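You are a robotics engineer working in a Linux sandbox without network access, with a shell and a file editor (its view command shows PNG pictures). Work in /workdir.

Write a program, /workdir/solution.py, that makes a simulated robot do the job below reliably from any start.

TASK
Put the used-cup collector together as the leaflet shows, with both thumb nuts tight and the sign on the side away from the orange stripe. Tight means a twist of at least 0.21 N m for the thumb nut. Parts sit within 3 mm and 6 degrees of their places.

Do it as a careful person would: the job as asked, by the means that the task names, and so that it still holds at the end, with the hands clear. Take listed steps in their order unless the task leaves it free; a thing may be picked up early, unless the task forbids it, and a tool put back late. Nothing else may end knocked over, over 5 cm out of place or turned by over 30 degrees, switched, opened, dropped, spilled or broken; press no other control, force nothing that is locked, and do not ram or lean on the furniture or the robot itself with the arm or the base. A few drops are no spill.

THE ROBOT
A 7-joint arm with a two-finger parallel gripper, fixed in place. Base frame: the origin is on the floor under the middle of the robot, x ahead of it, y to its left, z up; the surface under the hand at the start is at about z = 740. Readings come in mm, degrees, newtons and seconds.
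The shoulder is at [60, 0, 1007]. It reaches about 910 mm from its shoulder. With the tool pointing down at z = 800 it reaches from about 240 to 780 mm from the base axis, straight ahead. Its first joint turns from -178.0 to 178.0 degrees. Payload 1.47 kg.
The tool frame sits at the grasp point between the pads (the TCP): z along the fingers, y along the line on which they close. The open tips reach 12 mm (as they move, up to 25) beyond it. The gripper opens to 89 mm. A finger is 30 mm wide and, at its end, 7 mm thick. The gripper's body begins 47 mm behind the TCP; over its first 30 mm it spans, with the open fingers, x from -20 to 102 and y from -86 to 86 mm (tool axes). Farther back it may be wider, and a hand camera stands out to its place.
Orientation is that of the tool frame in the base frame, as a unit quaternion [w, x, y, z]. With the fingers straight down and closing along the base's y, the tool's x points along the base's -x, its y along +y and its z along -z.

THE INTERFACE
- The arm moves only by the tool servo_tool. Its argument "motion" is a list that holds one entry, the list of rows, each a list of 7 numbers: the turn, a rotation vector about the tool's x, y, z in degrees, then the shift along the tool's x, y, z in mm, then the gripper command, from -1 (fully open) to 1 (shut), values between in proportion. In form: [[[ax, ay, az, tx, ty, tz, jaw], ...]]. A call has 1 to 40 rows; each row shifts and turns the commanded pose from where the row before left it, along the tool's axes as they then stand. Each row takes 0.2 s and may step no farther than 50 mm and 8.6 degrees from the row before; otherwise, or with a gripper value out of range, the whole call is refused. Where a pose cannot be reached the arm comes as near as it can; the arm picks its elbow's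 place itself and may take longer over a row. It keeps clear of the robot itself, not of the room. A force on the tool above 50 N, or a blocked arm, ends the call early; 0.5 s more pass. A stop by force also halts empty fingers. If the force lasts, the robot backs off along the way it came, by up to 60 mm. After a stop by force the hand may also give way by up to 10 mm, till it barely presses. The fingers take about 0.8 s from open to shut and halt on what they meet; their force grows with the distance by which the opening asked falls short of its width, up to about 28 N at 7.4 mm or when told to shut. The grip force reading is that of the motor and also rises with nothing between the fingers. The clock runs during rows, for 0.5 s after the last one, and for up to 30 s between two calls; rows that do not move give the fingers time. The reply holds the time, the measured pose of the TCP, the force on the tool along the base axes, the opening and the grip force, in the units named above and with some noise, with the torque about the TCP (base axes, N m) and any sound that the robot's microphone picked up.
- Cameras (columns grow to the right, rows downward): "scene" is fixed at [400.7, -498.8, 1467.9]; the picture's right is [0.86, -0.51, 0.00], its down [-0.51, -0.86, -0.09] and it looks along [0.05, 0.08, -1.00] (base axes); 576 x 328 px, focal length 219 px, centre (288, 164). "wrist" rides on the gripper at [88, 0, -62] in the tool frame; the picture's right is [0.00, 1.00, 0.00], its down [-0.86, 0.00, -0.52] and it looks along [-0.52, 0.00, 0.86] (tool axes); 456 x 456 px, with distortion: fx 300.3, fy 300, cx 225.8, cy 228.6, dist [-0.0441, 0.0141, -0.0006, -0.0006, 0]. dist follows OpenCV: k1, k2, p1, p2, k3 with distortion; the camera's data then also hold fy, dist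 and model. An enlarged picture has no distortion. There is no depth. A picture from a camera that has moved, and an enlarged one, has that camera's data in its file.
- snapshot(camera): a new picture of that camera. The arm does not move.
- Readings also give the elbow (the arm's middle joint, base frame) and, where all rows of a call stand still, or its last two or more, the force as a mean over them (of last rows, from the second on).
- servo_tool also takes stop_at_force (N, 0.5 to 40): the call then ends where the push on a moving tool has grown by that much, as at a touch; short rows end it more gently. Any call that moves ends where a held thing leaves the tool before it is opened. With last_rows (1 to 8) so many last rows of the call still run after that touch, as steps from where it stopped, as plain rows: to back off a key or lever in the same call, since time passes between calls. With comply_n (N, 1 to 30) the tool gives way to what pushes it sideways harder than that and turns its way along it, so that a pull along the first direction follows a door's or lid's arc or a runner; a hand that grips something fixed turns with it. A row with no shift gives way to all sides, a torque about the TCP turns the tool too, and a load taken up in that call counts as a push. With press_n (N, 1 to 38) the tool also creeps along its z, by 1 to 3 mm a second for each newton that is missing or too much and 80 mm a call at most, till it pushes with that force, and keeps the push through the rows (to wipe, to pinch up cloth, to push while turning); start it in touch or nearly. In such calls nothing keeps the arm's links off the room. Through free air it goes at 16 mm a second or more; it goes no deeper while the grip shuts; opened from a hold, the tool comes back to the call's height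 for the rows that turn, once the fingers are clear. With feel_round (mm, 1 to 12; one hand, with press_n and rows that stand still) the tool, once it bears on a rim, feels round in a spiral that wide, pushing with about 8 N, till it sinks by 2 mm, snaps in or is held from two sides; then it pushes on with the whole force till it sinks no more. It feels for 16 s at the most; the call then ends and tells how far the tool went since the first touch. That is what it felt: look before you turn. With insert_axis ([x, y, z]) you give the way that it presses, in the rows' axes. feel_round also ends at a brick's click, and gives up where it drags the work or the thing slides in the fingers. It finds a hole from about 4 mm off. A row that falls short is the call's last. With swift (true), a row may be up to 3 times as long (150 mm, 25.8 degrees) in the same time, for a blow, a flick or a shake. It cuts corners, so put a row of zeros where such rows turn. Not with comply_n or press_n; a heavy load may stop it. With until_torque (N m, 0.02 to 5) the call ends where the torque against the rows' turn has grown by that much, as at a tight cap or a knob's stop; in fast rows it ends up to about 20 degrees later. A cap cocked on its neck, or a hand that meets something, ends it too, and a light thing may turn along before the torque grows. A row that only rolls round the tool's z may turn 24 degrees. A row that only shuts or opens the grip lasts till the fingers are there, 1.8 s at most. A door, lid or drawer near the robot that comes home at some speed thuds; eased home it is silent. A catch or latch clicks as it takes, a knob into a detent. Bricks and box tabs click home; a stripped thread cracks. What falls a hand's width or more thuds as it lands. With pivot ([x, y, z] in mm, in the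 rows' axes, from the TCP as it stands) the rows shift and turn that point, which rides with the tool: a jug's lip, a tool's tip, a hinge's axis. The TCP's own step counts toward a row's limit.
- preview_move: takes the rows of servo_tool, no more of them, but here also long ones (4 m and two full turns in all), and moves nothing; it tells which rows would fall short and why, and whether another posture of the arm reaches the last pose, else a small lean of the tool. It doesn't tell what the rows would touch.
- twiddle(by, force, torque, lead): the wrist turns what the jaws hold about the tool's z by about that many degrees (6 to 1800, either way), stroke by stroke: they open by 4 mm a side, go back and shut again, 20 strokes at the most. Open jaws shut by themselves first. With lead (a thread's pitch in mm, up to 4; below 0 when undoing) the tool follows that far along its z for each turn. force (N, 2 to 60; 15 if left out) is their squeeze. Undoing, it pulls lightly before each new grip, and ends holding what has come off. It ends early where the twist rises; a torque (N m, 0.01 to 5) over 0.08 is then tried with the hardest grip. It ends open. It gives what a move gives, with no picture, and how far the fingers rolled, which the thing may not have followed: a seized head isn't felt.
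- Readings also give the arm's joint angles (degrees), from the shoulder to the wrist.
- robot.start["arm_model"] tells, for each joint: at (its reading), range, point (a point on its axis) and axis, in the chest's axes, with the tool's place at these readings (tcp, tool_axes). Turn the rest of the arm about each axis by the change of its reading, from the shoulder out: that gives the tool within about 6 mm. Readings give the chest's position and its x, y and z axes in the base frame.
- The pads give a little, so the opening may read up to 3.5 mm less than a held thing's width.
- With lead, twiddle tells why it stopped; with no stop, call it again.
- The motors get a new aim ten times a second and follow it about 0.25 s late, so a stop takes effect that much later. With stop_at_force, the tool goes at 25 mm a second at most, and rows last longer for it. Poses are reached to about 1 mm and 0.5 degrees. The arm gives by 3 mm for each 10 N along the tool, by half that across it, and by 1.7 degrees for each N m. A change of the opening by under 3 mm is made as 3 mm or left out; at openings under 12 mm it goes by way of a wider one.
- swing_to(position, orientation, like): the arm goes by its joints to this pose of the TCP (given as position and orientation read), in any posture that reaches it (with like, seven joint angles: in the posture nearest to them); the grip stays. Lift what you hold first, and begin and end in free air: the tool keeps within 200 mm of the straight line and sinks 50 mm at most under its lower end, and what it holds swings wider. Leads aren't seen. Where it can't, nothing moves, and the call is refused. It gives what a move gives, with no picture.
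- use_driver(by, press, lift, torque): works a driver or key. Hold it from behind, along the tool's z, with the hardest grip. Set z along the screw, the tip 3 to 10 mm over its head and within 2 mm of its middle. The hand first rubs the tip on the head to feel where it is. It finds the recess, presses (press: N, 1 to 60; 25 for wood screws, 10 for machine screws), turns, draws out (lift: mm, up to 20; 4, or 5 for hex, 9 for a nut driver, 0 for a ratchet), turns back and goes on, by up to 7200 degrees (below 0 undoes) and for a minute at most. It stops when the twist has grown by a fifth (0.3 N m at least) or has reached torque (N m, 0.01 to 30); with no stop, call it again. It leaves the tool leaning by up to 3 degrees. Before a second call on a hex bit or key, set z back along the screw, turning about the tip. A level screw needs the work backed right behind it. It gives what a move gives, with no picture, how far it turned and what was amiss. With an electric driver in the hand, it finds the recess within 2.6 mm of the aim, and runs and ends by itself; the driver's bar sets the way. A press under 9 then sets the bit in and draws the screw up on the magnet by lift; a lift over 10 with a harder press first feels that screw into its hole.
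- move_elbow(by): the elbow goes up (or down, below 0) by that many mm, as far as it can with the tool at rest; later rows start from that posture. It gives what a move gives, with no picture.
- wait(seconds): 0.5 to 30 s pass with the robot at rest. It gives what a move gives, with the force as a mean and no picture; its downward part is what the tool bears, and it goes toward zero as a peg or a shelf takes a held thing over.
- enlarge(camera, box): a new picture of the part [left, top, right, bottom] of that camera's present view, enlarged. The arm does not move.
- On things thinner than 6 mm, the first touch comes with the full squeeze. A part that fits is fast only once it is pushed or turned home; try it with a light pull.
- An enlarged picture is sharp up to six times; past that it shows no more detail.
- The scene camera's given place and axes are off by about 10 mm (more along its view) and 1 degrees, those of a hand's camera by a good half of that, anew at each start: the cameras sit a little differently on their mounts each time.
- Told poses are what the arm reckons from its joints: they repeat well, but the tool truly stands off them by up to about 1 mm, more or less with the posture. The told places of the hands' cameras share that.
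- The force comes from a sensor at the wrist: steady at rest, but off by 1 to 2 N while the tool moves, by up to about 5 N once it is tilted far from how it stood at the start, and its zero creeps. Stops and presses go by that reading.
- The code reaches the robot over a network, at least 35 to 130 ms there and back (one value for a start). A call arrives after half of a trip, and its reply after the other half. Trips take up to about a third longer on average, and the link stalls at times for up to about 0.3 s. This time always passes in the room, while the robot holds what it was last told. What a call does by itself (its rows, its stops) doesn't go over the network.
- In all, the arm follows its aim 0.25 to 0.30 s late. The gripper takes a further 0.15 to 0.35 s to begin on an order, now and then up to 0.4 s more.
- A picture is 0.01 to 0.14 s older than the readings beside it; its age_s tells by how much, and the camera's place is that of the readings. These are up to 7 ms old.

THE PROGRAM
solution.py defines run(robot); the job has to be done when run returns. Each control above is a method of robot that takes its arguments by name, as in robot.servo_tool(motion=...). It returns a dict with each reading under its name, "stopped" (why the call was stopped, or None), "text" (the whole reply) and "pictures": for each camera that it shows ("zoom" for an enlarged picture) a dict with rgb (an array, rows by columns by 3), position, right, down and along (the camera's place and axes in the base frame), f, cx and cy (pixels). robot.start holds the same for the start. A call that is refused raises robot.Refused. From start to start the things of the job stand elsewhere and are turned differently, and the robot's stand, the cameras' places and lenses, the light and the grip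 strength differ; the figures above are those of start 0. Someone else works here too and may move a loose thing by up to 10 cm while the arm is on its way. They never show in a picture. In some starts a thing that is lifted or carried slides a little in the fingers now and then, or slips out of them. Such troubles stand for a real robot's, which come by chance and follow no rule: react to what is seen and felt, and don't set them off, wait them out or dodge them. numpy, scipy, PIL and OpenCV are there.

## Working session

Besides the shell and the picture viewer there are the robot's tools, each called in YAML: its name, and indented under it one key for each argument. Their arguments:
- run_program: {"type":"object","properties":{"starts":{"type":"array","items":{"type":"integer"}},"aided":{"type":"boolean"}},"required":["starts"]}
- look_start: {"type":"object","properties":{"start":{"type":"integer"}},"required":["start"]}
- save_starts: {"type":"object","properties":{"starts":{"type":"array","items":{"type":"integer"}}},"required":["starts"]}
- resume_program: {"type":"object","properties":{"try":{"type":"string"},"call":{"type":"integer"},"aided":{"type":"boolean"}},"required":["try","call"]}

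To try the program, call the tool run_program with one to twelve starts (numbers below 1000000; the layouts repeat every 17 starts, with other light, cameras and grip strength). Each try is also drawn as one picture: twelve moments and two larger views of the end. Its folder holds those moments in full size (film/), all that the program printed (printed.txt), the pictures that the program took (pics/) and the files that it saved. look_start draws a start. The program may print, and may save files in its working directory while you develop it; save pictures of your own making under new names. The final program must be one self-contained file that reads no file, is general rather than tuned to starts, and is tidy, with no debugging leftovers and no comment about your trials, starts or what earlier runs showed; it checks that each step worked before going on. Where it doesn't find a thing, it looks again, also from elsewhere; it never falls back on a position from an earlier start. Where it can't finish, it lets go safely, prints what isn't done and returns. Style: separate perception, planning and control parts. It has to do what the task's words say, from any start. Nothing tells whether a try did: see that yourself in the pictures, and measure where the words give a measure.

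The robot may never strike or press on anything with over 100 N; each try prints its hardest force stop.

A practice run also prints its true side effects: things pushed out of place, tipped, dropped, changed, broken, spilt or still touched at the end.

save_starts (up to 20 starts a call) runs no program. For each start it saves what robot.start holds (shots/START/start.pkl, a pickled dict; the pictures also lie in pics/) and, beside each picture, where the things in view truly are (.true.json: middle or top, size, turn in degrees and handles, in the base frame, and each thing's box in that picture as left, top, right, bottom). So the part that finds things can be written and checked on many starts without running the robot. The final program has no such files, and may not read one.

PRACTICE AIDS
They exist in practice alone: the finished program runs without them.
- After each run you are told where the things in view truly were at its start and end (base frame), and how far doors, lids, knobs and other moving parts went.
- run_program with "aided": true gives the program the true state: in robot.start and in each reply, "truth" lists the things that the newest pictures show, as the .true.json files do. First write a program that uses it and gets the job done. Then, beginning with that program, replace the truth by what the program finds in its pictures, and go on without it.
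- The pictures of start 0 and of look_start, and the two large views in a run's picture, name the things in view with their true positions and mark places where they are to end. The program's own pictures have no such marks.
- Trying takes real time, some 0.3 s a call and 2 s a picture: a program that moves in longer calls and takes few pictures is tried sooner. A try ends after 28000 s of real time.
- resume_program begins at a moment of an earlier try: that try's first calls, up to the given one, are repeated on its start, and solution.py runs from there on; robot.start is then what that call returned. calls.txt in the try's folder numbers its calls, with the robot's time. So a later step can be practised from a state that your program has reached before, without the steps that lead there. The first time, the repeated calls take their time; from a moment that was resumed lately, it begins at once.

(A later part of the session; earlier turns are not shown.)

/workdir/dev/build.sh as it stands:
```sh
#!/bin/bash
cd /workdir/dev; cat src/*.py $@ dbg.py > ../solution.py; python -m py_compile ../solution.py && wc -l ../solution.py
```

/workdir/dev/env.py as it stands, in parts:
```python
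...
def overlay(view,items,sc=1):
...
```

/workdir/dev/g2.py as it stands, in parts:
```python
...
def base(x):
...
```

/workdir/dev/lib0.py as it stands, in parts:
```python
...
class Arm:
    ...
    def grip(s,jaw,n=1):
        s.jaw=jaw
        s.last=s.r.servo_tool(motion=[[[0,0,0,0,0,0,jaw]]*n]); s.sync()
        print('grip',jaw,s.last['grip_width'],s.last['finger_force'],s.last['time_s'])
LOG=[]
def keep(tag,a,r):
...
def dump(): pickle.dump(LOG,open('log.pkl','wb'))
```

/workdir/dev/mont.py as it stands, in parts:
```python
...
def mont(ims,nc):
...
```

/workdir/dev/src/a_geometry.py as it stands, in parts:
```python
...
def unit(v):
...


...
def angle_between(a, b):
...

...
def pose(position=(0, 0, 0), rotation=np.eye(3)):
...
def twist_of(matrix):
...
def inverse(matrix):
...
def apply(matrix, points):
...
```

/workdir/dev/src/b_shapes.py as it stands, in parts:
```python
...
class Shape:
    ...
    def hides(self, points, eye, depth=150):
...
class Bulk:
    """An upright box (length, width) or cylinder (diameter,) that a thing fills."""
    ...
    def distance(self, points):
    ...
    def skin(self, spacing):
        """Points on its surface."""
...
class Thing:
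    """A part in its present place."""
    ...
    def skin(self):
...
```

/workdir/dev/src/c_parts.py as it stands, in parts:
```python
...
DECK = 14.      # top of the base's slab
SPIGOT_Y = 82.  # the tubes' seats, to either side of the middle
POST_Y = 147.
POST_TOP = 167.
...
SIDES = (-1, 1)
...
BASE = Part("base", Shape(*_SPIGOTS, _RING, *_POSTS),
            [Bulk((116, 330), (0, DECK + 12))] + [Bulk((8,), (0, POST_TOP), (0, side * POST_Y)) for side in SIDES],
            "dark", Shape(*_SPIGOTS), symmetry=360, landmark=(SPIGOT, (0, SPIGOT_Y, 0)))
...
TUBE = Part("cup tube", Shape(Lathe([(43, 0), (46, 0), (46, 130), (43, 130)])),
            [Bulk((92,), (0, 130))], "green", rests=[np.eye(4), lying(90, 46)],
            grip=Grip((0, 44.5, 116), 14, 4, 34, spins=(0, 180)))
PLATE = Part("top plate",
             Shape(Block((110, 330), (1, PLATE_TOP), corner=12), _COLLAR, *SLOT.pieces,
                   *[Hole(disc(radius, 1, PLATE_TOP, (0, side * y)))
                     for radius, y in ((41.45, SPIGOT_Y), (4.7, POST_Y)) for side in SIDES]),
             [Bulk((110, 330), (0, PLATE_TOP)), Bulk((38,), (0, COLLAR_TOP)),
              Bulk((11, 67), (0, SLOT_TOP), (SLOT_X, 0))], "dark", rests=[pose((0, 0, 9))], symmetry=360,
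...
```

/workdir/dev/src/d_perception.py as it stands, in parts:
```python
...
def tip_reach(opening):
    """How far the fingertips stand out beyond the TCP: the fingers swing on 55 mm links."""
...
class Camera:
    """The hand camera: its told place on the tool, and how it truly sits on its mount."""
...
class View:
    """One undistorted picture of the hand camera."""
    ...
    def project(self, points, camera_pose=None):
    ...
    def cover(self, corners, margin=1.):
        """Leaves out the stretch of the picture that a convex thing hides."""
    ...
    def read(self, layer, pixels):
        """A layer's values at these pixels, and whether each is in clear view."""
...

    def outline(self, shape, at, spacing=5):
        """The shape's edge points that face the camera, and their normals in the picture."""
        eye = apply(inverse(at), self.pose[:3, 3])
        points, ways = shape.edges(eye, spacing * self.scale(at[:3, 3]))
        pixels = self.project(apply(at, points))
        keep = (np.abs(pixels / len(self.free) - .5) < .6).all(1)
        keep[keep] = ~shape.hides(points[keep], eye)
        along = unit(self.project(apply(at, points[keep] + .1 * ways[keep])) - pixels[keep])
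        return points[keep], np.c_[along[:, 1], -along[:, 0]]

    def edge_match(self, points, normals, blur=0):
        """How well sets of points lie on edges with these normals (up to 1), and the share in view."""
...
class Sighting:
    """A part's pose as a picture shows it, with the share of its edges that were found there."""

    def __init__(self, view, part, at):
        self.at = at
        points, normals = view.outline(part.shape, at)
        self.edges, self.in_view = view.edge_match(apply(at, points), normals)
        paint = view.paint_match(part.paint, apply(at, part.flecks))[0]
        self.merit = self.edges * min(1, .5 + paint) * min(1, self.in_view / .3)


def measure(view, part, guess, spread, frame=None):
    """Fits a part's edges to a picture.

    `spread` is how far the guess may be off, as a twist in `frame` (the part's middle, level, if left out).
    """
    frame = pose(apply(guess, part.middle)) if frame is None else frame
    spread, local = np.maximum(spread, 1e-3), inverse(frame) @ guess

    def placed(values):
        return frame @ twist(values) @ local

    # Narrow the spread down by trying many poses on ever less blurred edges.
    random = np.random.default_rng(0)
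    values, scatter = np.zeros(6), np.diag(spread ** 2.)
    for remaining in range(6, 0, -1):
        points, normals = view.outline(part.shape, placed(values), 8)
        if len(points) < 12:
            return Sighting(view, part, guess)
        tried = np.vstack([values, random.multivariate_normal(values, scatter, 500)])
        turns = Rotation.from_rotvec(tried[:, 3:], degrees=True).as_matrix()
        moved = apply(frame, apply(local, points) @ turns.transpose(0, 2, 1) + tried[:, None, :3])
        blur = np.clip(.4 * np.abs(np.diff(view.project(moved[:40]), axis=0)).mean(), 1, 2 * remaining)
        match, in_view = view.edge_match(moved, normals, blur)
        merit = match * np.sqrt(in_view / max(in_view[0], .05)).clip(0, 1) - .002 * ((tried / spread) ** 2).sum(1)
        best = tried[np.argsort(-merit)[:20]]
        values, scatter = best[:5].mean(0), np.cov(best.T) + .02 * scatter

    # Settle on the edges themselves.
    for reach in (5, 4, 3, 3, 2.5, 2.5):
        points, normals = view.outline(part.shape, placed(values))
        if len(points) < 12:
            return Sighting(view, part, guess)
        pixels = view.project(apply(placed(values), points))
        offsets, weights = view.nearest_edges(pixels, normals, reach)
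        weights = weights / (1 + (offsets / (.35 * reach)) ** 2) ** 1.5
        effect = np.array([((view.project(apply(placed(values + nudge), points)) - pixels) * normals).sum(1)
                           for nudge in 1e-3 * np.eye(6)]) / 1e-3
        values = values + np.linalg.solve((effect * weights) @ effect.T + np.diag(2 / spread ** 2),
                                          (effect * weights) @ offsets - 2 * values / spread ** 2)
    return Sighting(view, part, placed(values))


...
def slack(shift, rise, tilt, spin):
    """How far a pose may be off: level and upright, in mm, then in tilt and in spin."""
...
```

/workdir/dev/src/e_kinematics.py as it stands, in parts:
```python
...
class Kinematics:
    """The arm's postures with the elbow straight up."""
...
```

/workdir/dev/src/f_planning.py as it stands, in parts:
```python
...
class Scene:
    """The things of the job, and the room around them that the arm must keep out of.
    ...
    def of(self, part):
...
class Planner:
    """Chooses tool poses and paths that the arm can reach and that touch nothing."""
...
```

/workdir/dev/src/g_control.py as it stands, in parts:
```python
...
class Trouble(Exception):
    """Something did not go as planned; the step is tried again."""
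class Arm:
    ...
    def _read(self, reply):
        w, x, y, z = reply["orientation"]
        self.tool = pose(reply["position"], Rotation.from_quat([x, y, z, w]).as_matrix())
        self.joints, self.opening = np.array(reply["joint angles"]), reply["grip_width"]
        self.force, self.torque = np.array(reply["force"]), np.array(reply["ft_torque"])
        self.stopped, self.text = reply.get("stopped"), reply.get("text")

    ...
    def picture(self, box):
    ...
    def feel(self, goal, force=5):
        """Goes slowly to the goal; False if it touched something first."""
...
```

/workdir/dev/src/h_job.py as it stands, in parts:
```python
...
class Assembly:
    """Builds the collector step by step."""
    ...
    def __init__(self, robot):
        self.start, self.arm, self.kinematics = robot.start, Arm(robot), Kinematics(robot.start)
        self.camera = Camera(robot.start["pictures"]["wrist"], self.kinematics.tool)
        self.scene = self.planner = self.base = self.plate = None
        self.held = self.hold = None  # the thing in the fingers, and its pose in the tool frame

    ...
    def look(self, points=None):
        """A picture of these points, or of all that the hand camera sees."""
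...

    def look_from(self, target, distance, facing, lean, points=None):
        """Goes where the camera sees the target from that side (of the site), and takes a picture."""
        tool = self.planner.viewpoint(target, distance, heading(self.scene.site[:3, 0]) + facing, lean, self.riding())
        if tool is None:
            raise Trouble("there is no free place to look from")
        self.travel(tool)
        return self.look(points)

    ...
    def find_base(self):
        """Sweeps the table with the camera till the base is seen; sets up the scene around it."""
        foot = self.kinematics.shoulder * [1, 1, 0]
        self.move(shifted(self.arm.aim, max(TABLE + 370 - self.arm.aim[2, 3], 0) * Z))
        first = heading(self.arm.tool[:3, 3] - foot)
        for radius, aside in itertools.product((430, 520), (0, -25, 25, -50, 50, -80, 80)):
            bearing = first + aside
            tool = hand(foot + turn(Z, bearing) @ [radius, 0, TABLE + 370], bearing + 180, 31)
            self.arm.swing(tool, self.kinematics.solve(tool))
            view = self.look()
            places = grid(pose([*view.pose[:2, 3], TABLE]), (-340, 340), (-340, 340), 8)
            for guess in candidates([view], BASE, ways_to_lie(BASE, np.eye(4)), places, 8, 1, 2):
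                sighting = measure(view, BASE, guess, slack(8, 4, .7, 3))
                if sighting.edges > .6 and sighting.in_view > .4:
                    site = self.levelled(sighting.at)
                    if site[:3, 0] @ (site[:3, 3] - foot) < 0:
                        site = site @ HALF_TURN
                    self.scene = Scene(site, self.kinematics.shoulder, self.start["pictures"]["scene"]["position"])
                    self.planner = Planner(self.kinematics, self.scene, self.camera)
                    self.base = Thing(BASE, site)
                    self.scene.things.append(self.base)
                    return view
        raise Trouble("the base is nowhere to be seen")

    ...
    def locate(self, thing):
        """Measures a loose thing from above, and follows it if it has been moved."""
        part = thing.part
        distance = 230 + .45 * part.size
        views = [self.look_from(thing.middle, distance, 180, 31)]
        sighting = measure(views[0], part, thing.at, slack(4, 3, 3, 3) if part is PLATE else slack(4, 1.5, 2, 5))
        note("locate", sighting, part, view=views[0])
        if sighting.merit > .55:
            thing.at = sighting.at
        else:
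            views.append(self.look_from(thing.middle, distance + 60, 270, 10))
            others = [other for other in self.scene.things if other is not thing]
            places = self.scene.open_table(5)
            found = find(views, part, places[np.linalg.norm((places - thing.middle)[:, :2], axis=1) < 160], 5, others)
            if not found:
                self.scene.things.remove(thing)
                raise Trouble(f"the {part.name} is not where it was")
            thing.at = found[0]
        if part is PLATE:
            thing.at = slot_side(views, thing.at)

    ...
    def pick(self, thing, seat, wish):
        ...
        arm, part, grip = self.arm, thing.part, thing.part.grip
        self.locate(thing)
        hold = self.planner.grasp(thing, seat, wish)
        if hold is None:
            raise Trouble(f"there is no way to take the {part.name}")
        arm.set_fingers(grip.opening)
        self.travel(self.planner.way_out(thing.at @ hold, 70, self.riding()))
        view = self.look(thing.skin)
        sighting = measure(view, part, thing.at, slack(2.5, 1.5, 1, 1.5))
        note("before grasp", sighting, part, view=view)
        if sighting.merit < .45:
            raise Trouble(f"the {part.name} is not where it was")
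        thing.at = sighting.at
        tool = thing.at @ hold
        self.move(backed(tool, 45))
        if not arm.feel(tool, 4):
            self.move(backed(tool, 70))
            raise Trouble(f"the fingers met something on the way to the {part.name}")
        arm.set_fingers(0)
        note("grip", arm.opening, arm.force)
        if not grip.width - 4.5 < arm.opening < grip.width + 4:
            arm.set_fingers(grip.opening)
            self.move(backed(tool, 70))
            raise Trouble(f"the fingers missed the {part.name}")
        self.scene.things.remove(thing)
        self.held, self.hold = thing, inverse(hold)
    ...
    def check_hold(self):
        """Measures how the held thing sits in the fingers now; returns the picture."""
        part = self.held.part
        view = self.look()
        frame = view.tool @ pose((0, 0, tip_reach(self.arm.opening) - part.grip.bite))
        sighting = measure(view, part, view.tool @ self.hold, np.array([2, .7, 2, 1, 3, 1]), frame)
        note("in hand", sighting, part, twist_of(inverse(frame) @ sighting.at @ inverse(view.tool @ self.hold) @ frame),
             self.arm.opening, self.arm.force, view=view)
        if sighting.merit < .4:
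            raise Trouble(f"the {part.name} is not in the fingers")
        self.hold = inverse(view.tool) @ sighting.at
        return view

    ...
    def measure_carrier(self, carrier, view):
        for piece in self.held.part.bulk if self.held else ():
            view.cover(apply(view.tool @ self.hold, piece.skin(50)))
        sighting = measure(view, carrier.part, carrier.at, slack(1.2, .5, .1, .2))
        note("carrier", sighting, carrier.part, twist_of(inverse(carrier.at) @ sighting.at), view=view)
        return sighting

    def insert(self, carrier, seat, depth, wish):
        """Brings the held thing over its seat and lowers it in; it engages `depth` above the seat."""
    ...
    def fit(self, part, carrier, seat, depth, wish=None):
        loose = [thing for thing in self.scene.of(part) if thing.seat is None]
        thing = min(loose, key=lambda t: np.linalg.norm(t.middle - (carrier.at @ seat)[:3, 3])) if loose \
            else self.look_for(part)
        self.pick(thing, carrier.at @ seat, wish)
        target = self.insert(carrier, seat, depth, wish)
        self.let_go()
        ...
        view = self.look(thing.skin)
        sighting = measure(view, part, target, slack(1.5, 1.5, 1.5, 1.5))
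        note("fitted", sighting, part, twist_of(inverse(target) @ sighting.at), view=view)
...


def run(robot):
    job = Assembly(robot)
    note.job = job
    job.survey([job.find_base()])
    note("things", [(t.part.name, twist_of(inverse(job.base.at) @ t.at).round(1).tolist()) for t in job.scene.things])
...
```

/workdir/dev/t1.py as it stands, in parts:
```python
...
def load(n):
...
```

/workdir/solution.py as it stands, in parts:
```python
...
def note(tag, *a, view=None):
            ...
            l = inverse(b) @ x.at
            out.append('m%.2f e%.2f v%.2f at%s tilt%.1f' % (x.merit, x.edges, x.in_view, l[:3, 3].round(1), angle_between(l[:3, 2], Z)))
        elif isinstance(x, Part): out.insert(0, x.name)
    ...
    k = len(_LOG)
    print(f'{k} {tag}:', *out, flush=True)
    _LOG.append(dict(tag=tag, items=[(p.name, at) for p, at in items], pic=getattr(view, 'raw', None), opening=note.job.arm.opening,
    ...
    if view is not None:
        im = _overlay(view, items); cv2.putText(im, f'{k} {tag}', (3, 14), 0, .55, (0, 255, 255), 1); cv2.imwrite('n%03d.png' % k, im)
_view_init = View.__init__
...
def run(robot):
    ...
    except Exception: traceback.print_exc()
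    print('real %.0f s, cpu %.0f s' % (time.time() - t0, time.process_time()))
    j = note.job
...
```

run_program:
  starts: [6]

```text
start 6: the program ran to its end; ended at 205 s after 128 calls; force stops 0; side effects: none; picture: runs/010_start6/film.png
truly, at the start (base frame, mm): drain bottle middle [547.0, -172.0, 800.0], turned -82.0 degrees; top plate middle [395.0, 50.0, 761.0], turned -90.0 degrees; cup tube middle [362.0, 405.0, 805.0], turned -133.0 degrees; cup tube middle [541.0, 305.0, 805.0], turned 51.0 degrees; drain funnel middle [734.0, -206.0, 775.0], turned -57.0 degrees; strainer middle [399.0, -200.0, 752.0], turned -53.0 degrees; cup sign middle [466.0, -285.0, 795.0], turned -90.0 degrees; thumb nut middle [394.0, -307.0, 747.0], turned -36.0 degrees; thumb nut middle [473.0, -169.0, 747.0], turned -149.0 degrees; cup collector base middle [560.0, 50.0, 824.0], turned -90.0 degrees; cup collector leaflet middle [744.0, 50.0, 973.0], turned -90.0 degrees
truly, at the end (base frame, mm): drain bottle middle [561.0, 51.0, 814.0], turned -172.0 degrees; top plate middle [395.0, 50.0, 761.0], turned -90.0 degrees; cup tube middle [560.0, 133.0, 819.0], turned -44.0 degrees; cup tube middle [560.0, -32.0, 819.0], turned -129.0 degrees; drain funnel middle [734.0, -206.0, 775.0], turned -57.0 degrees; strainer middle [399.0, -200.0, 752.0], turned -53.0 degrees; cup sign middle [466.0, -285.0, 795.0], turned -90.0 degrees; thumb nut middle [394.0, -307.0, 747.0], turned -36.0 degrees; thumb nut middle [473.0, -169.0, 747.0], turned -149.0 degrees; cup collector base middle [560.0, 50.0, 824.0], turned -90.0 degrees; cup collector leaflet middle [744.0, 50.0, 973.0], turned -90.0 degrees
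ed; the commanded pose now lies on the row's line, as far along as the tool got [-0.2 -1.   0.3] [-0.05 -0.06 -0.01]
10 fitted: drain bottle m0.71 e0.71 v1.00 at[ 0.5  0.8 14. ] tilt0.2 [ 0.34  0.89 -0.08  0.09  0.16  0.  ]
11 locate: cup tube m0.68 e0.75 v1.00 at[-19.2 254.5  -0.2] tilt0.1
12 before grasp: cup tube m0.67 e0.67 v0.94 at[-19.3 254.7  -0.4] tilt0.1
13 grip: 5.30 [-0.2 -0.2 -0.2]
14 in hand: cup tube m0.71 e0.71 v0.48 at[-16.9 253.6  38.3] tilt0.3 [-1.62  0.91  0.81 -0.3  -0.21 -0.32] 5.30 [-0.1 -0.4 -1.4]
15 in hand: cup tube m0.64 e0.64 v0.48 at[  0.6 -82.7  40.1] tilt0.1 [-0.34  0.2   0.5   0.08  0.14 -0.08] 5.30 [-0.2 -0.1 -1.1]
16 carrier: base m0.74 e0.74 v0.38 at[-0.1 -0.1  0.1] tilt0.0 [-0.1  -0.15  0.06 -0.02  0.    0.06]
17 lowered: [   0.57    0.87   -1.64   -0.04    0.   -179.61] None [-1.   1.7  2.4] [0.11 0.07 0.01]
18 fitted: cup tube m0.66 e0.66 v0.94 at[  0.4 -82.6  13.5] tilt0.1 [ 0.45 -0.48 -0.6  -0.12  0.01 -0.  ]
19 locate: cup tube m0.70 e0.76 v0.98 at[-198.   353.8    0.3] tilt0.1
20 before grasp: cup tube m0.69 e0.69 v0.94 at[-198.1  354.    -0.3] tilt0.0
21 grip: 5.30 [0.3 0.1 0.2]
22 in hand: cup tube m0.85 e0.85 v0.46 at[-196.3  352.1   38.5] tilt0.5 [-1.16  0.7   0.11 -0.33  0.05 -0.23] 5.30 [ 0.1  0.1 -1.4]
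23 in hand: cup tube m0.64 e0.64 v0.46 at[ 0.5 82.9 39.9] tilt0.1 [ 0.09  0.19  0.31  0.07 -0.06  0.01] 5.30 [ 0.  -0.3 -0.9]
24 carrier: base m0.10 e0.67 v0.09 at[ 0.1 -0.4  0. ] tilt0.0 [ 0.09 -0.38  0.01 -0.    0.   -0.01]
25 lowered: [ 0.41 -0.71 -1.19  0.02 -0.02 89.76] None [-1.3 -1.8  2.8] [-0.01  0.07  0.02]
26 fitted: cup tube m0.64 e0.64 v0.94 at[ 0.3 82.3 13.7] tilt0.1 [ 0.33  0.25 -0.25 -0.01  0.08 -0.  ]
27 locate: top plate m0.63 e0.63 v0.97 at[-165.1   -0.3   10.8] tilt0.9
28 before grasp: top plate m0.70 e0.70 v0.90 at[-165.    -0.1   10.3] tilt0.2
Traceback (most recent call last):
  File "solution.py", line 1296, in run
    try: _run(robot)
         ~~~~^^^^^^^
  File "solution.py", line 1257, in run
    job.fit(PLATE, job.base, pose((0, 0, PLATE_FOOT)), POST_TOP - PLATE_FOOT)
    ~~~~~~~^^^^^^^^^^^^^^^^^^^^^^^^^^^^^^^^^^^^^^^^^^^^^^^^^^^^^^^^^^^^^^^^^^
  File "solution.py", line 1237, in fit
    self.pick(thing, carrier.at @ seat, wish)
    ~~~~~~~~~^^^^^^^^^^^^^^^^^^^^^^^^^^^^^^^^
  File "solution.py", line 1157, in pick
    raise Trouble(f"the fingers met something on the way to the {part.name}")
<run_path>.Trouble: the fingers met something on the way to the top plate
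real 148 s, cpu 34 s
```

```bash
cd /workdir/runs/010_start6; head -12 printed.txt | cut -c1-900; tail -8 calls.txt | cut -c1-400; python ../../dev/mont.py ../../dev/m1.png 4 l n002.png n003.png n006.png n008.png n010.png n014.png n016.png n018.png n024.png n026.png n027.png n028.png
```

```text
0 calibration: 8 0.25 [ 5.94 -1.11  6.03  0.22 -0.06 -0.8 ] [560.88  50.65 739.77   0.05  -0.08   0.05]
1 things: [('base', [0.0, 0.0, 0.0, 0.0, 0.0, 0.0]), ('top plate', [-164.0, -0.9, 10.9, -0.2, -0.4, -0.2]), ('cup tube', [-18.8, 255.5, -2.0, -0.9, -0.1, -0.0]), ('cup tube', [-197.9, 354.1, -0.7, 0.0, 0.1, -0.0]), ('drain bottle', [-12.3, -223.1, -1.3, -0.3, -0.2, -0.1]), ('drain funnel', [173.4, -256.9, -0.1, -0.3, 0.1, -0.0]), ('sign', [-97.4, -335.9, 0.4, -4.1, -0.8, -179.4]), ("funnel's stand", [5.0, -335.2, 0.7, -0.5, -0.2, -0.1]), ('strainer', [-161.5, -250.4, 0.7, -0.0, 0.6, -0.1]), ('thumb nut', [-165.3, -355.5, 0.9, 0.1, 0.0, -0.0]), ('thumb nut', [-87.2, -218.7, 0.5, -0.0, 0.1, -0.1])]
2 stripe: 1.00 1.00
3 locate: drain bottle m0.96 e0.96 v1.00 at[ -12.7 -223.2   -2.6] tilt0.4
4 before grasp: drain bottle m0.82 e0.82 v0.97 at[ -12.6 -222.2    0.3] tilt0.0
5 grip: 54.00 [-0.2  0.   0.2]
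6 in hand: drain bottle m0.90 e0.90 v0.53 at[ -12.1 -222.6   40.5] tilt0.7 [ 0.07 -0.02 -0.48 -0.5  -0.65 -0.  ] 54.00 [-0.3  0.  -0.4]
7 in hand: drain bottle m0.79 e0.79 v0.53 at[ 0.2  1.  36.2] tilt0.2 [ 0.23  0.07  0.05  0.16 -0.2   0.  ] 54.00 [ 0.   0.  -0.4]
8 carrier: base m0.73 e0.73 v0.55 at[ 0.2 -0.   0.1] tilt0.0 [ 0.16 -0.05  0.08 -0.01  0.   -0.01]
9 lowered: [  0.74  -0.47   0.72  -0.06  -0.09 -90.22] stopped in row 4: the force on the tool changed by as much as was asked; the commanded pose now lies on the row's line, as far along as the tool got [-0.2 -1.   0.3] [-0.05 -0.06 -0.01]
10 fitted: drain bottle m0.71 e0.71 v1.00 at[ 0.5  0.8 14. ] tilt0.2 [ 0.34  0.89 -0.08  0.09  0.16  0.  ]
11 locate: cup tube m0.68 e0.75 v1.00 at[-19.2 254.5  -0.2] tilt0.1
121 193.9 s servo_tool
122 196.8 s swing_to
123 197.6 s servo_tool
124 198.7 s wait
125 198.8 s enlarge
126 200.2 s servo_tool
127 203.7 s servo_tool
128 204.9 s servo_tool
```

View /workdir/dev/m1.png

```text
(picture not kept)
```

```bash
cd /workdir/dev; cat > dbg.py <<'E'


# ---- development only ----
import pickle, time, traceback, copy
np.set_printoptions(suppress=True, precision=2, linewidth=250)
_LOG = []
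_PARTS = {p.name: p for p in list(globals().values()) if isinstance(p, Part)}
class _Proxy:
    def __init__(s, robot, n=0):
        s.r, s.n, s.start, s.Refused, s.f = robot, n, robot.start, robot.Refused, open('calls_full.txt', 'w')
    def __getattr__(s, name):
        def call(**k):
            s.n += 1
            a = dict(k)
            if 'motion' in a: m = np.array(a.pop('motion')[0]); a['rows'] = len(m); a['sum'] = m[:, :6].sum(0).round(2).tolist(); a['jaw'] = round(m[-1, 6], 2)
            if 'position' in a: a = {q: np.round(v, 1).tolist() for q, v in a.items() if q != 'orientation'}
            try: r = getattr(s.r, name)(**k)
            except s.Refused as e: print(s.n, name, a, 'REFUSED', e, file=s.f, flush=True); raise
            print(s.n, name, a, '->', *[r.get(q) for q in ('position', 'force', 'ft_torque', 'grip_width', 'finger_force', 'stopped') if r.get(q) is not None],
                  [l for l in r['text'].split('\n') if ':' not in l[:18] or 'sound' in l[:18]] if name != 'enlarge' else '', file=s.f, flush=True)
            s.last = r
            return r
        return call
def _overlay(view, items):
    im = (255 * (np.clip(view.rgb[..., ::-1], 0, 255) / 255.) ** .6).astype(np.uint8).copy()
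    im[view.free == 0] = im[view.free == 0] * .8 + np.array([0, 0, 25])
    for k, (part, at) in enumerate(items):
        P, n = view.outline(part.shape, at, 7)
        for p in view.project(apply(at, P)):
            cv2.circle(im, tuple(np.round(p * 16).astype(int).tolist()), 12, [(0, 255, 0), (255, 0, 255)][k % 2], -1, cv2.LINE_AA, 4)
    return im
def _state(j):
    th = lambda t: (t.part.name, {k: v for k, v in t.__dict__.items() if isinstance(v, (np.ndarray, bool, int, float, type(None)))})
    return dict(call=j.arm.robot.n, things=[th(t) for t in j.scene.things] if j.scene else [], held=j.held and th(j.held), hold=j.hold,
                aim=j.arm.aim, tool=j.arm.tool, jaw=j.arm.jaw, opening=j.arm.opening, mount=j.camera.mount)
def note(tag, *a, view=None):
    out, items = [], []
    for i, x in enumerate(a):
        if isinstance(x, Sighting):
            items.append((a[i + 1], x.at))
            b = note.job.base.at if note.job.base else np.eye(4)
            l = inverse(b) @ x.at
            out.append('m%.2f e%.2f v%.2f at%s tilt%.1f' % (x.merit, x.edges, x.in_view, l[:3, 3].round(1), angle_between(l[:3, 2], Z)))
        elif isinstance(x, Part): out.insert(0, x.name)
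        elif isinstance(x, float): out.append('%.2f' % x)
        else: out.append(str(x)[:40] if isinstance(x, str) and x.startswith('stopped in') else str(x))
    k = len(_LOG)
    print(f'{k}/{note.job.arm.robot.n} {tag}:', *out, file=note.f, flush=True)
    _LOG.append(dict(tag=tag, items=[(p.name, at) for p, at in items], pic=getattr(view, 'raw', None), **_state(note.job)))
    if view is not None:
        im = _overlay(view, items); cv2.putText(im, f'{k} {tag}', (3, 14), 0, .55, (0, 255, 255), 1); cv2.imwrite('n%03d.png' % k, im)
_view_init = View.__init__
def _vi(self, camera, picture, opening):
    _view_init(self, camera, picture, opening); self.raw = picture
View.__init__ = _vi
_asm_init = Assembly.__init__
def _ai(self, robot):
    _asm_init(self, robot); note.job = self
Assembly.__init__ = _ai
def resume(robot, folder, k):
    D = pickle.load(open(f'/workdir/runs/{folder}/log.pkl', 'rb')); e = D['log'][k]
    now = robot.start; robot.start = D['start']; job = Assembly(robot); robot.n = e['call']
    if 'position' not in now: now = robot.wait(seconds=.5)
    job.arm._read(now); job.arm.aim, job.arm.jaw, job.camera.mount = e['aim'], e['jaw'], e['mount']
    job.scene = Scene(D['site'], job.kinematics.shoulder, D['start']['pictures']['scene']['position']); job.planner = Planner(job.kinematics, job.scene, job.camera)
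    def th(x):
        t = Thing(_PARTS[x[0]], None); t.__dict__.update(x[1]); return t
    job.scene.things = [th(x) for x in e['things']]; job.held, job.hold = e['held'] and th(e['held']), e['hold']
    job.base = job.scene.of(BASE)[0]
    return job
_run = run
def run(robot):
    t0 = time.time(); note.f = open('notes.txt', 'w')
    try: globals().get('experiment', _run)(_Proxy(robot))
    except Exception: traceback.print_exc(limit=-2)
    print('real %.0f s, cpu %.0f s' % (time.time() - t0, time.process_time()))
    j = note.job
    pickle.dump(dict(log=_LOG, start=dict(j.start), site=j.scene and j.scene.site), open('log.pkl', 'wb'))
E
python - <<'E'
p='/workdir/dev/src/h_job.py'; s=open(p).read()
s=s.replace("    note.job = job\n","")
s=s.replace('''        if not arm.feel(tool, 4):
''','''        if not arm.feel(tool, 4):
            note("met", twist_of(inverse(tool) @ arm.tool), arm.force, arm.torque, arm.opening, arm.stopped, view=self.look())
''')
s=s.replace('''    job.fit(PLATE, job.base''','''    note("tubes done")
    job.fit(PLATE, job.base''')
open(p,'w').write(s)
E
./build.sh
```

```text
1336 ../solution.py
```

run_program:
  starts: [6]

```text
start 6: the program ran to its end; ended at 156 s after 84 calls; force stops 0; side effects: cc tube1 is still touched; picture: runs/011_start6/film.png
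truly, at the start (base frame, mm): drain bottle middle [547.0, -172.0, 800.0], turned -82.0 degrees; top plate middle [395.0, 50.0, 761.0], turned -90.0 degrees; cup tube middle [362.0, 405.0, 805.0], turned -133.0 degrees; cup tube middle [541.0, 305.0, 805.0], turned 51.0 degrees; drain funnel middle [734.0, -206.0, 775.0], turned -57.0 degrees; strainer middle [399.0, -200.0, 752.0], turned -53.0 degrees; cup sign middle [466.0, -285.0, 795.0], turned -90.0 degrees; thumb nut middle [394.0, -307.0, 747.0], turned -36.0 degrees; thumb nut middle [473.0, -169.0, 747.0], turned -149.0 degrees; cup collector base middle [560.0, 50.0, 824.0], turned -90.0 degrees; cup collector leaflet middle [744.0, 50.0, 973.0], turned -90.0 degrees
truly, at the end (base frame, mm): drain bottle middle [560.0, 51.0, 814.0], turned -172.0 degrees; top plate middle [395.0, 50.0, 761.0], turned -90.0 degrees; cup tube middle [362.0, 405.0, 805.0], turned -133.0 degrees; cup tube middle [562.0, -33.0, 840.0], turned -97.0 degrees; drain funnel middle [734.0, -206.0, 775.0], turned -57.0 degrees; strainer middle [399.0, -200.0, 752.0], turned -53.0 degrees; cup sign middle [466.0, -285.0, 795.0], turned -90.0 degrees; thumb nut middle [394.0, -307.0, 747.0], turned -36.0 degrees; thumb nut middle [473.0, -169.0, 747.0], turned -149.0 degrees; cup collector base middle [560.0, 50.0, 824.0], turned -90.0 degrees; cup collector leaflet middle [744.0, 50.0, 973.0], turned -90.0 degrees; green tea pack middle [410.0, -460.0, 749.0], turned -86.0 degrees
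Traceback (most recent call last):
  File "solution.py", line 1211, in insert
    view = self.check_hold()
  File "solution.py", line 1180, in check_hold
    raise Trouble(f"the {part.name} is not in the fingers")
<run_path>.Trouble: the cup tube is not in the fingers
real 125 s, cpu 44 s
```

```bash
cd /workdir/runs/011_start6; tail -12 notes.txt | cut -c1-250; tail -8 calls_full.txt | cut -c1-420
```

```text
4/45 before grasp: drain bottle m0.82 e0.82 v0.97 at[ -12.8 -222.5    0.4] tilt0.0
5/48 grip: 54.00 [ 0.1 -0.1  0.2]
6/52 in hand: drain bottle m0.91 e0.91 v0.55 at[ -11.7 -222.5   40.6] tilt0.6 [-0.67  0.02 -0.97 -0.11 -0.47 -0.  ] 54.00 [ 0.   0.  -0.6]
7/57 in hand: drain bottle m0.80 e0.80 v0.53 at[ 0.1  0.6 35.8] tilt0.1 [ 0.09  0.08  0.1   0.16 -0.08 -0.  ] 54.00 [-0.3  0.  -0.3]
8/57 carrier: base m0.75 e0.75 v0.56 at[-0.2 -0.1  0.1] tilt0.0 [-0.15 -0.11  0.09 -0.01  0.01  0.02]
9/59 lowered: [  0.75  -0.33   0.62  -0.12  -0.26 -90.09] stopped in row 4: the force on the tool  [-0.5 -0.4  0.6] [-0.02 -0.03  0.  ]
10/63 fitted: drain bottle m0.70 e0.70 v1.00 at[ 0.2  0.9 14.1] tilt0.2 [ 0.32  1.03  0.02  0.07  0.15 -0.  ]
11/67 locate: cup tube m0.71 e0.75 v1.00 at[-19.6 254.3  -0.2] tilt0.1
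12/72 before grasp: cup tube m0.73 e0.73 v0.94 at[-19.3 254.7   0. ] tilt0.1
13/75 grip: 5.30 [0.3 0.1 0.1]
14/79 in hand: cup tube m0.80 e0.80 v0.47 at[-16.8 254.6  38.7] tilt0.4 [-1.73  0.7   0.2  -0.38  0.29 -0.34] 5.30 [ 0.2 -0.2 -1.3]
15/84 in hand: cup tube m0.34 e0.34 v0.49 at[ -0.2 -88.5  36.4] tilt2.3 [ 0.48  1.55  2.39 -2.17  1.03 -0.  ] 5.30 [ 0.  -0.3 -1.1]
77 servo_tool {'rows': 3, 'sum': [0.0, 0.0, 0.0, 0.02, 0.0, -25.0], 'jaw': np.float64(1.0)} -> [584.3, 317.1, 906.2] [0.2, -0.3, -1.3] [0.06, -0.02, -0.01] 5.3 26.6 ["joints allow a turn about the tool's z of: [270.0, -110.0]"]
78 wait {'seconds': 0.5} -> [584.3, 317.0, 905.8] [0.2, -0.2, -1.3] [0.05, -0.02, 0.0] 5.3 26.8 []
79 enlarge {'camera': 'wrist', 'box': [0, 0, 456, 456]} -> 
80 servo_tool {'rows': 7, 'sum': [0.0, 0.0, 0.0, 0.1, 0.01, -160.0], 'jaw': np.float64(1.0)} -> [584.5, 316.3, 1065.8] [-0.1, -0.5, -0.9] [0.08, -0.07, 0.0] 5.3 26.8 ["joints allow a turn about the tool's z of: [260.0, -110.0]"]
81 swing_to {'position': [531.0, -63.8, 1066.4], 'like': [-8.0, -0.9, 0.0, 101.6, 0.5, 79.2, 37.3]} -> [531.1, -64.3, 1066.6] [0.4, -0.4, -1.1] [0.03, 0.06, -0.01] 5.3 27.0 []
82 servo_tool {'rows': 7, 'sum': [-0.0, -0.01, -0.0, 0.73, 1.27, 159.93], 'jaw': np.float64(1.0)} -> [531.3, -63.8, 906.7] [0.0, -0.2, -0.8] [-0.01, 0.02, 0.0] 5.3 27.2 ["joints allow a turn about the tool's z of: [140.0, -210.0]"]
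83 wait {'seconds': 0.5} -> [531.2, -63.7, 907.1] [0.0, -0.3, -1.1] [0.01, 0.03, 0.0] 5.3 27.7 []
84 enlarge {'camera': 'wrist', 'box': [0, 0, 456, 456]} -> 
```

```bash
cd /workdir/dev; cat > rl.py <<'E'
from env import *
PARTS={p.name:p for p in list(globals().values()) if isinstance(p,Part)}
class Run:
    def __init__(s,name):
        s.dir=glob.glob(f'/workdir/runs/{name}*')[0]; s.D=pickle.load(open(s.dir+'/log.pkl','rb')); s.L=s.D['log']; st=s.D['start']
        s.K=Kinematics(st); s.cam=Camera(st['pictures']['wrist'],s.K.tool)
    def view(s,k):
        e=s.L[k]; s.cam.mount=e['mount']; return View(s.cam,e['pic'],e['opening'])
    def base(s,k): return [t for t in s.L[k]['things'] if t[0]=='base'][0][1]['at']
E
cat > t9.py <<'E'
from rl import *
R=Run('011_start6'); ims=[]
for k in (14,15):
    v=R.view(k); hold=R.L[k]['hold']; fr=v.tool@pose((0,0,tip_reach(5.3)-14)); g=v.tool@hold
    for sp in ([2,.7,2,1,3,1],[5,.7,6,1,8,3]):
        s=measure(v,TUBE,g,np.array(sp),fr); print(k,sp,s.edges,twist_of(inverse(fr)@s.at@inverse(g)@fr),apply(s.at,TUBE.middle)); ims.append(overlay(v,[(TUBE,s.at)]))
cv2.imwrite('m1.png',mont(ims[1:],3))
E
python t9.py
```

```text
14 [2, 0.7, 2, 1, 3, 1] 0.8013235813288945 [-1.73  0.7   0.2  -0.38  0.29 -0.34] [543.65 304.79 843.5 ]
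14 [5, 0.7, 6, 1, 8, 3] 0.8075778374090936 [-1.61  0.67  0.2  -0.38  0.3  -0.53] [543.64 304.78 843.5 ]
15 [2, 0.7, 2, 1, 3, 1] 0.33616920980430615 [ 0.48  1.55  2.39 -2.17  1.03 -0.  ] [561.45 -35.37 841.02]
15 [5, 0.7, 6, 1, 8, 3] 0.33545695710789 [ 0.69  0.95  5.27 -0.63 -0.29 -0.52] [561.89 -32.96 839.33]
```

View /workdir/dev/m1.png

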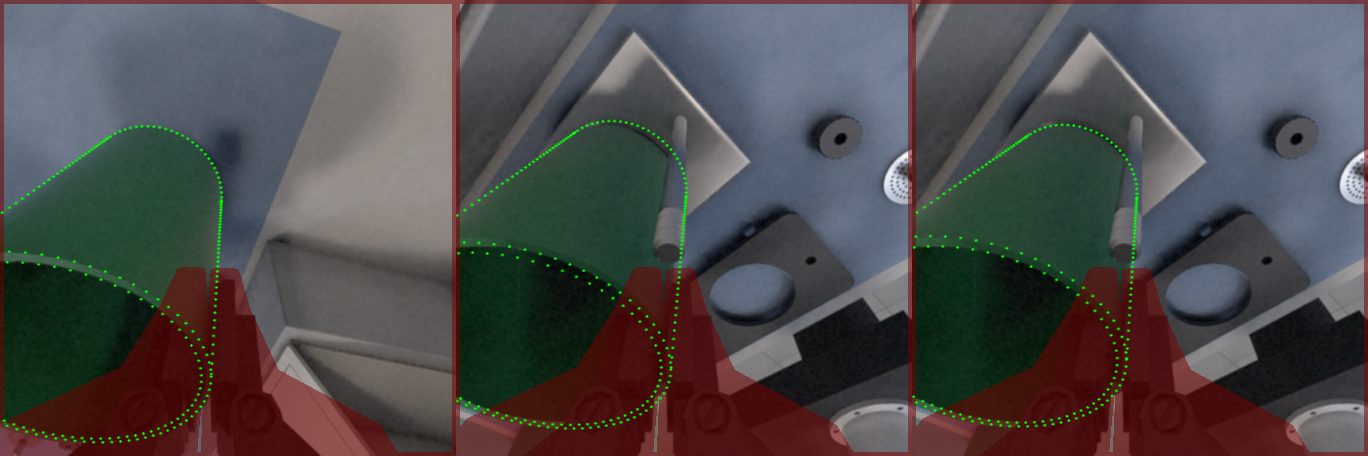

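```bash
cd /workdir/dev; python - <<'E'
p='src/d_perception.py'; s=open(p).read()
s=s.replace('''    def outline(self, shape, at, spacing=5):
        """The shape's edge points that face the camera, and their normals in the picture."""''','''    def hidden(self, points, things):
        """Which points lie behind one of these things."""
        eye, behind = self.pose[:3, 3], np.zeros(len(points), bool)
        ways, lengths = unit(eye - points), np.linalg.norm(eye - points, axis=1)
        for thing in things:
            back = inverse(thing.at)
            for bulk in thing.part.bulk:
                offset, radius = apply(thing.at, bulk.middle) - points, np.linalg.norm(bulk.half)
                near = np.flatnonzero(~behind & (np.linalg.norm(np.cross(offset, ways), axis=1) < radius))
                gone, least = np.full(len(near), 5.), np.full(len(near), np.inf)
                for _ in range(14 if len(near) else 0):
                    ahead = bulk.distance(apply(back, points[near] + gone[:, None] * ways[near]))
                    gone, least = np.minimum(gone + np.maximum(ahead, 3), lengths[near]), np.minimum(least, ahead)
                behind[near] = least < .7
        return behind

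    def outline(self, shape, at, spacing=5, blockers=()):
        """The shape's edge points that the camera can see, and their normals in the picture."""''')
s=s.replace('''        keep[keep] = ~shape.hides(points[keep], eye)
''','''        keep[keep] = ~shape.hides(points[keep], eye)
        keep[keep] = ~self.hidden(apply(at, points[keep]), blockers)
''')
s=s.replace('''    def __init__(self, view, part, at):
        self.at = at
        points, normals = view.outline(part.shape, at)
        self.edges, self.in_view = view.edge_match(apply(at, points), normals)
''','''    def __init__(self, view, part, at, blockers):
        self.at = at
        points, normals = view.outline(part.shape, at, blockers=blockers)
        self.edges, clear = view.edge_match(apply(at, points), normals)
        self.in_view = clear * len(points) / max(len(view.outline(part.shape, at)[0]), 1)
''')
s=s.replace('def measure(view, part, guess, spread, frame=None):','def measure(view, part, guess, spread, blockers=(), frame=None):')
s=s.replace('placed(values), 8)','placed(values), 8, blockers)').replace('view.outline(part.shape, placed(values))','view.outline(part.shape, placed(values), 5, blockers)')
s=s.replace('Sighting(view, part, guess)','Sighting(view, part, guess, blockers)').replace('Sighting(view, part, placed(values))','Sighting(view, part, placed(values), blockers)')
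open(p,'w').write(s)
p='src/c_parts.py'; s=open(p).read()
s=s.replace('''[Bulk((116, 330), (0, DECK + 12))] + [Bulk((8,), (0, POST_TOP), (0, side * POST_Y)) for side in SIDES],''','''[Bulk((116, 330), (0, DECK))] + [Bulk((8,), (0, POST_TOP), (0, side * POST_Y)) for side in SIDES]
            + [Bulk((85,), (0, DECK + 12), (0, side * SPIGOT_Y)) for side in SIDES],''')
open(p,'w').write(s)
E
cat > t9.py <<'E'
from rl import *
R=Run('011_start6'); ims=[]
for k in (14,15):
    bl=[Thing(PARTS[n],d['at']) for n,d in R.L[k]['things']]
    v=R.view(k); hold=R.L[k]['hold']; fr=v.tool@pose((0,0,tip_reach(5.3)-14)); g=v.tool@hold
    for sp in ([2,.7,2,1,3,1],[5,.7,6,1,8,3],[1,.1,1,.1,1,.1],[5,.1,7,.1,8,.1]):
        t0=time.time(); s=measure(v,TUBE,g,np.array(sp),bl,fr); print(k,sp,round(s.edges,2),round(s.in_view,2),twist_of(inverse(fr)@s.at@inverse(g)@fr),apply(s.at,TUBE.middle),round(time.time()-t0,2))
E
python t9.py
```

```text
14 [2, 0.7, 2, 1, 3, 1] 0.8 0.47 [-1.73  0.7   0.2  -0.38  0.29 -0.34] [543.65 304.79 843.5 ] 0.16
14 [5, 0.7, 6, 1, 8, 3] 0.81 0.47 [-1.61  0.67  0.2  -0.38  0.3  -0.53] [543.64 304.78 843.5 ] 0.16
14 [1, 0.1, 1, 0.1, 1, 0.1] 0.68 0.48 [-2.51  0.09  1.32 -0.14  0.37 -0.02] [542.99 304.14 842.57] 0.14
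14 [5, 0.1, 7, 0.1, 8, 0.1] 0.67 0.48 [-2.81  0.06  1.87 -0.11  0.54 -0.  ] [542.96 303.99 842.05] 0.15
15 [2, 0.7, 2, 1, 3, 1] 0.48 0.35 [ 0.02  0.26  6.11 -0.03 -0.3  -0.01] [562.58 -31.87 838.95] 0.16
15 [5, 0.7, 6, 1, 8, 3] 0.51 0.35 [-0.05  0.4   6.56  0.17 -0.2  -0.31] [562.46 -31.71 838.65] 0.16
15 [1, 0.1, 1, 0.1, 1, 0.1] 0.37 0.34 [ 0.41  0.04  2.59 -0.05 -0.08  0.  ] [563.12 -32.19 842.45] 0.15
15 [5, 0.1, 7, 0.1, 8, 0.1] 0.47 0.35 [-0.16  0.01  6.43  0.   -0.22 -0.  ] [562.71 -31.6  838.67] 0.15
```

```bash
cd /workdir/dev; python - <<'E'
p='src/h_job.py'; s=open(p).read()
s=s.replace('''    def look_from(self''','''    def others(self, thing):
        """All things but this one, with the held thing where it is now."""
        if self.held:
            self.held.at = self.arm.tool @ self.hold
        return [other for other in self.scene.things + [self.held] if other and other is not thing]

    def look_from(self''')
s=s.replace('''slack(4, 3, 3, 3) if part is PLATE else slack(4, 1.5, 2, 5))
        note("locate"''','''slack(4, 3, 3, 3) if part is PLATE else slack(4, 1.5, 2, 5),
                           self.others(thing))
        note("locate"''')
s=s.replace("sighting = measure(view, part, thing.at, slack(2.5, 1.5, 1, 1.5))","sighting = measure(view, part, thing.at, slack(2.5, 1.5, 1, 1.5), self.others(thing))")
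s=s.replace('''        sighting = measure(view, part, view.tool @ self.hold, np.array([2, .7, 2, 1, 3, 1]), frame)
''','''        sighting = max((measure(view, part, view.tool @ self.hold, np.array(spread), self.others(self.held), frame)
                        for spread in ([1.5, .6, 1.5, .5, 2, .5], [4, .6, 7, .5, 7, .5])), key=lambda s: s.edges)
''')
s=s.replace("if sighting.merit < .4:\n            raise Trouble(f\"the {part.name} is not in","if sighting.merit < .3:\n            raise Trouble(f\"the {part.name} is not in")
s=s.replace('''        for piece in self.held.part.bulk if self.held else ():
            view.cover(apply(view.tool @ self.hold, piece.skin(50)))
        sighting = measure(view, carrier.part, carrier.at, slack(1.2, .5, .1, .2))''','''        sighting = measure(view, carrier.part, carrier.at, slack(1.2, .5, .1, .2), self.others(carrier))''')
s=s.replace("measure(view, part, target, slack(1.5, 1.5, 1.5, 1.5))","measure(view, part, target, slack(1.5, 1.5, 1.5, 1.5), self.others(thing))")
open(p,'w').write(s)
E
./build.sh
```

```text
1361 ../solution.py
```

run_program:
  starts: [6]

```text
start 6: the program ran to its end; ended at 193 s after 110 calls; force stops 0; side effects: none; picture: runs/012_start6/film.png
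truly, at the start (base frame, mm): drain bottle middle [547.0, -172.0, 800.0], turned -82.0 degrees; top plate middle [395.0, 50.0, 761.0], turned -90.0 degrees; cup tube middle [362.0, 405.0, 805.0], turned -133.0 degrees; cup tube middle [541.0, 305.0, 805.0], turned 51.0 degrees; drain funnel middle [734.0, -206.0, 775.0], turned -57.0 degrees; strainer middle [399.0, -200.0, 752.0], turned -53.0 degrees; cup sign middle [466.0, -285.0, 795.0], turned -90.0 degrees; thumb nut middle [394.0, -307.0, 747.0], turned -36.0 degrees; thumb nut middle [473.0, -169.0, 747.0], turned -149.0 degrees; cup collector base middle [560.0, 50.0, 824.0], turned -90.0 degrees; cup collector leaflet middle [744.0, 50.0, 973.0], turned -90.0 degrees
truly, at the end (base frame, mm): drain bottle middle [560.0, 49.0, 814.0], turned -67.0 degrees; top plate middle [395.0, 50.0, 761.0], turned -90.0 degrees; cup tube middle [385.0, 346.0, 805.0], turned -133.0 degrees; cup tube middle [560.0, -32.0, 819.0], turned -97.0 degrees; drain funnel middle [734.0, -206.0, 775.0], turned -57.0 degrees; strainer middle [399.0, -200.0, 752.0], turned -53.0 degrees; cup sign middle [466.0, -285.0, 795.0], turned -90.0 degrees; thumb nut middle [394.0, -307.0, 747.0], turned -36.0 degrees; thumb nut middle [473.0, -169.0, 747.0], turned -149.0 degrees; cup collector base middle [560.0, 50.0, 824.0], turned -90.0 degrees; cup collector leaflet middle [744.0, 50.0, 973.0], turned -90.0 degrees; tap bonnet middle [530.0, 520.0, 763.0], turned -90.0 degrees
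Traceback (most recent call last):
  File "solution.py", line 1236, in insert
    view = self.check_hold()
  File "solution.py", line 1207, in check_hold
    raise Trouble(f"the {part.name} is not in the fingers")
<run_path>.Trouble: the cup tube is not in the fingers
real 139 s, cpu 50 s
```

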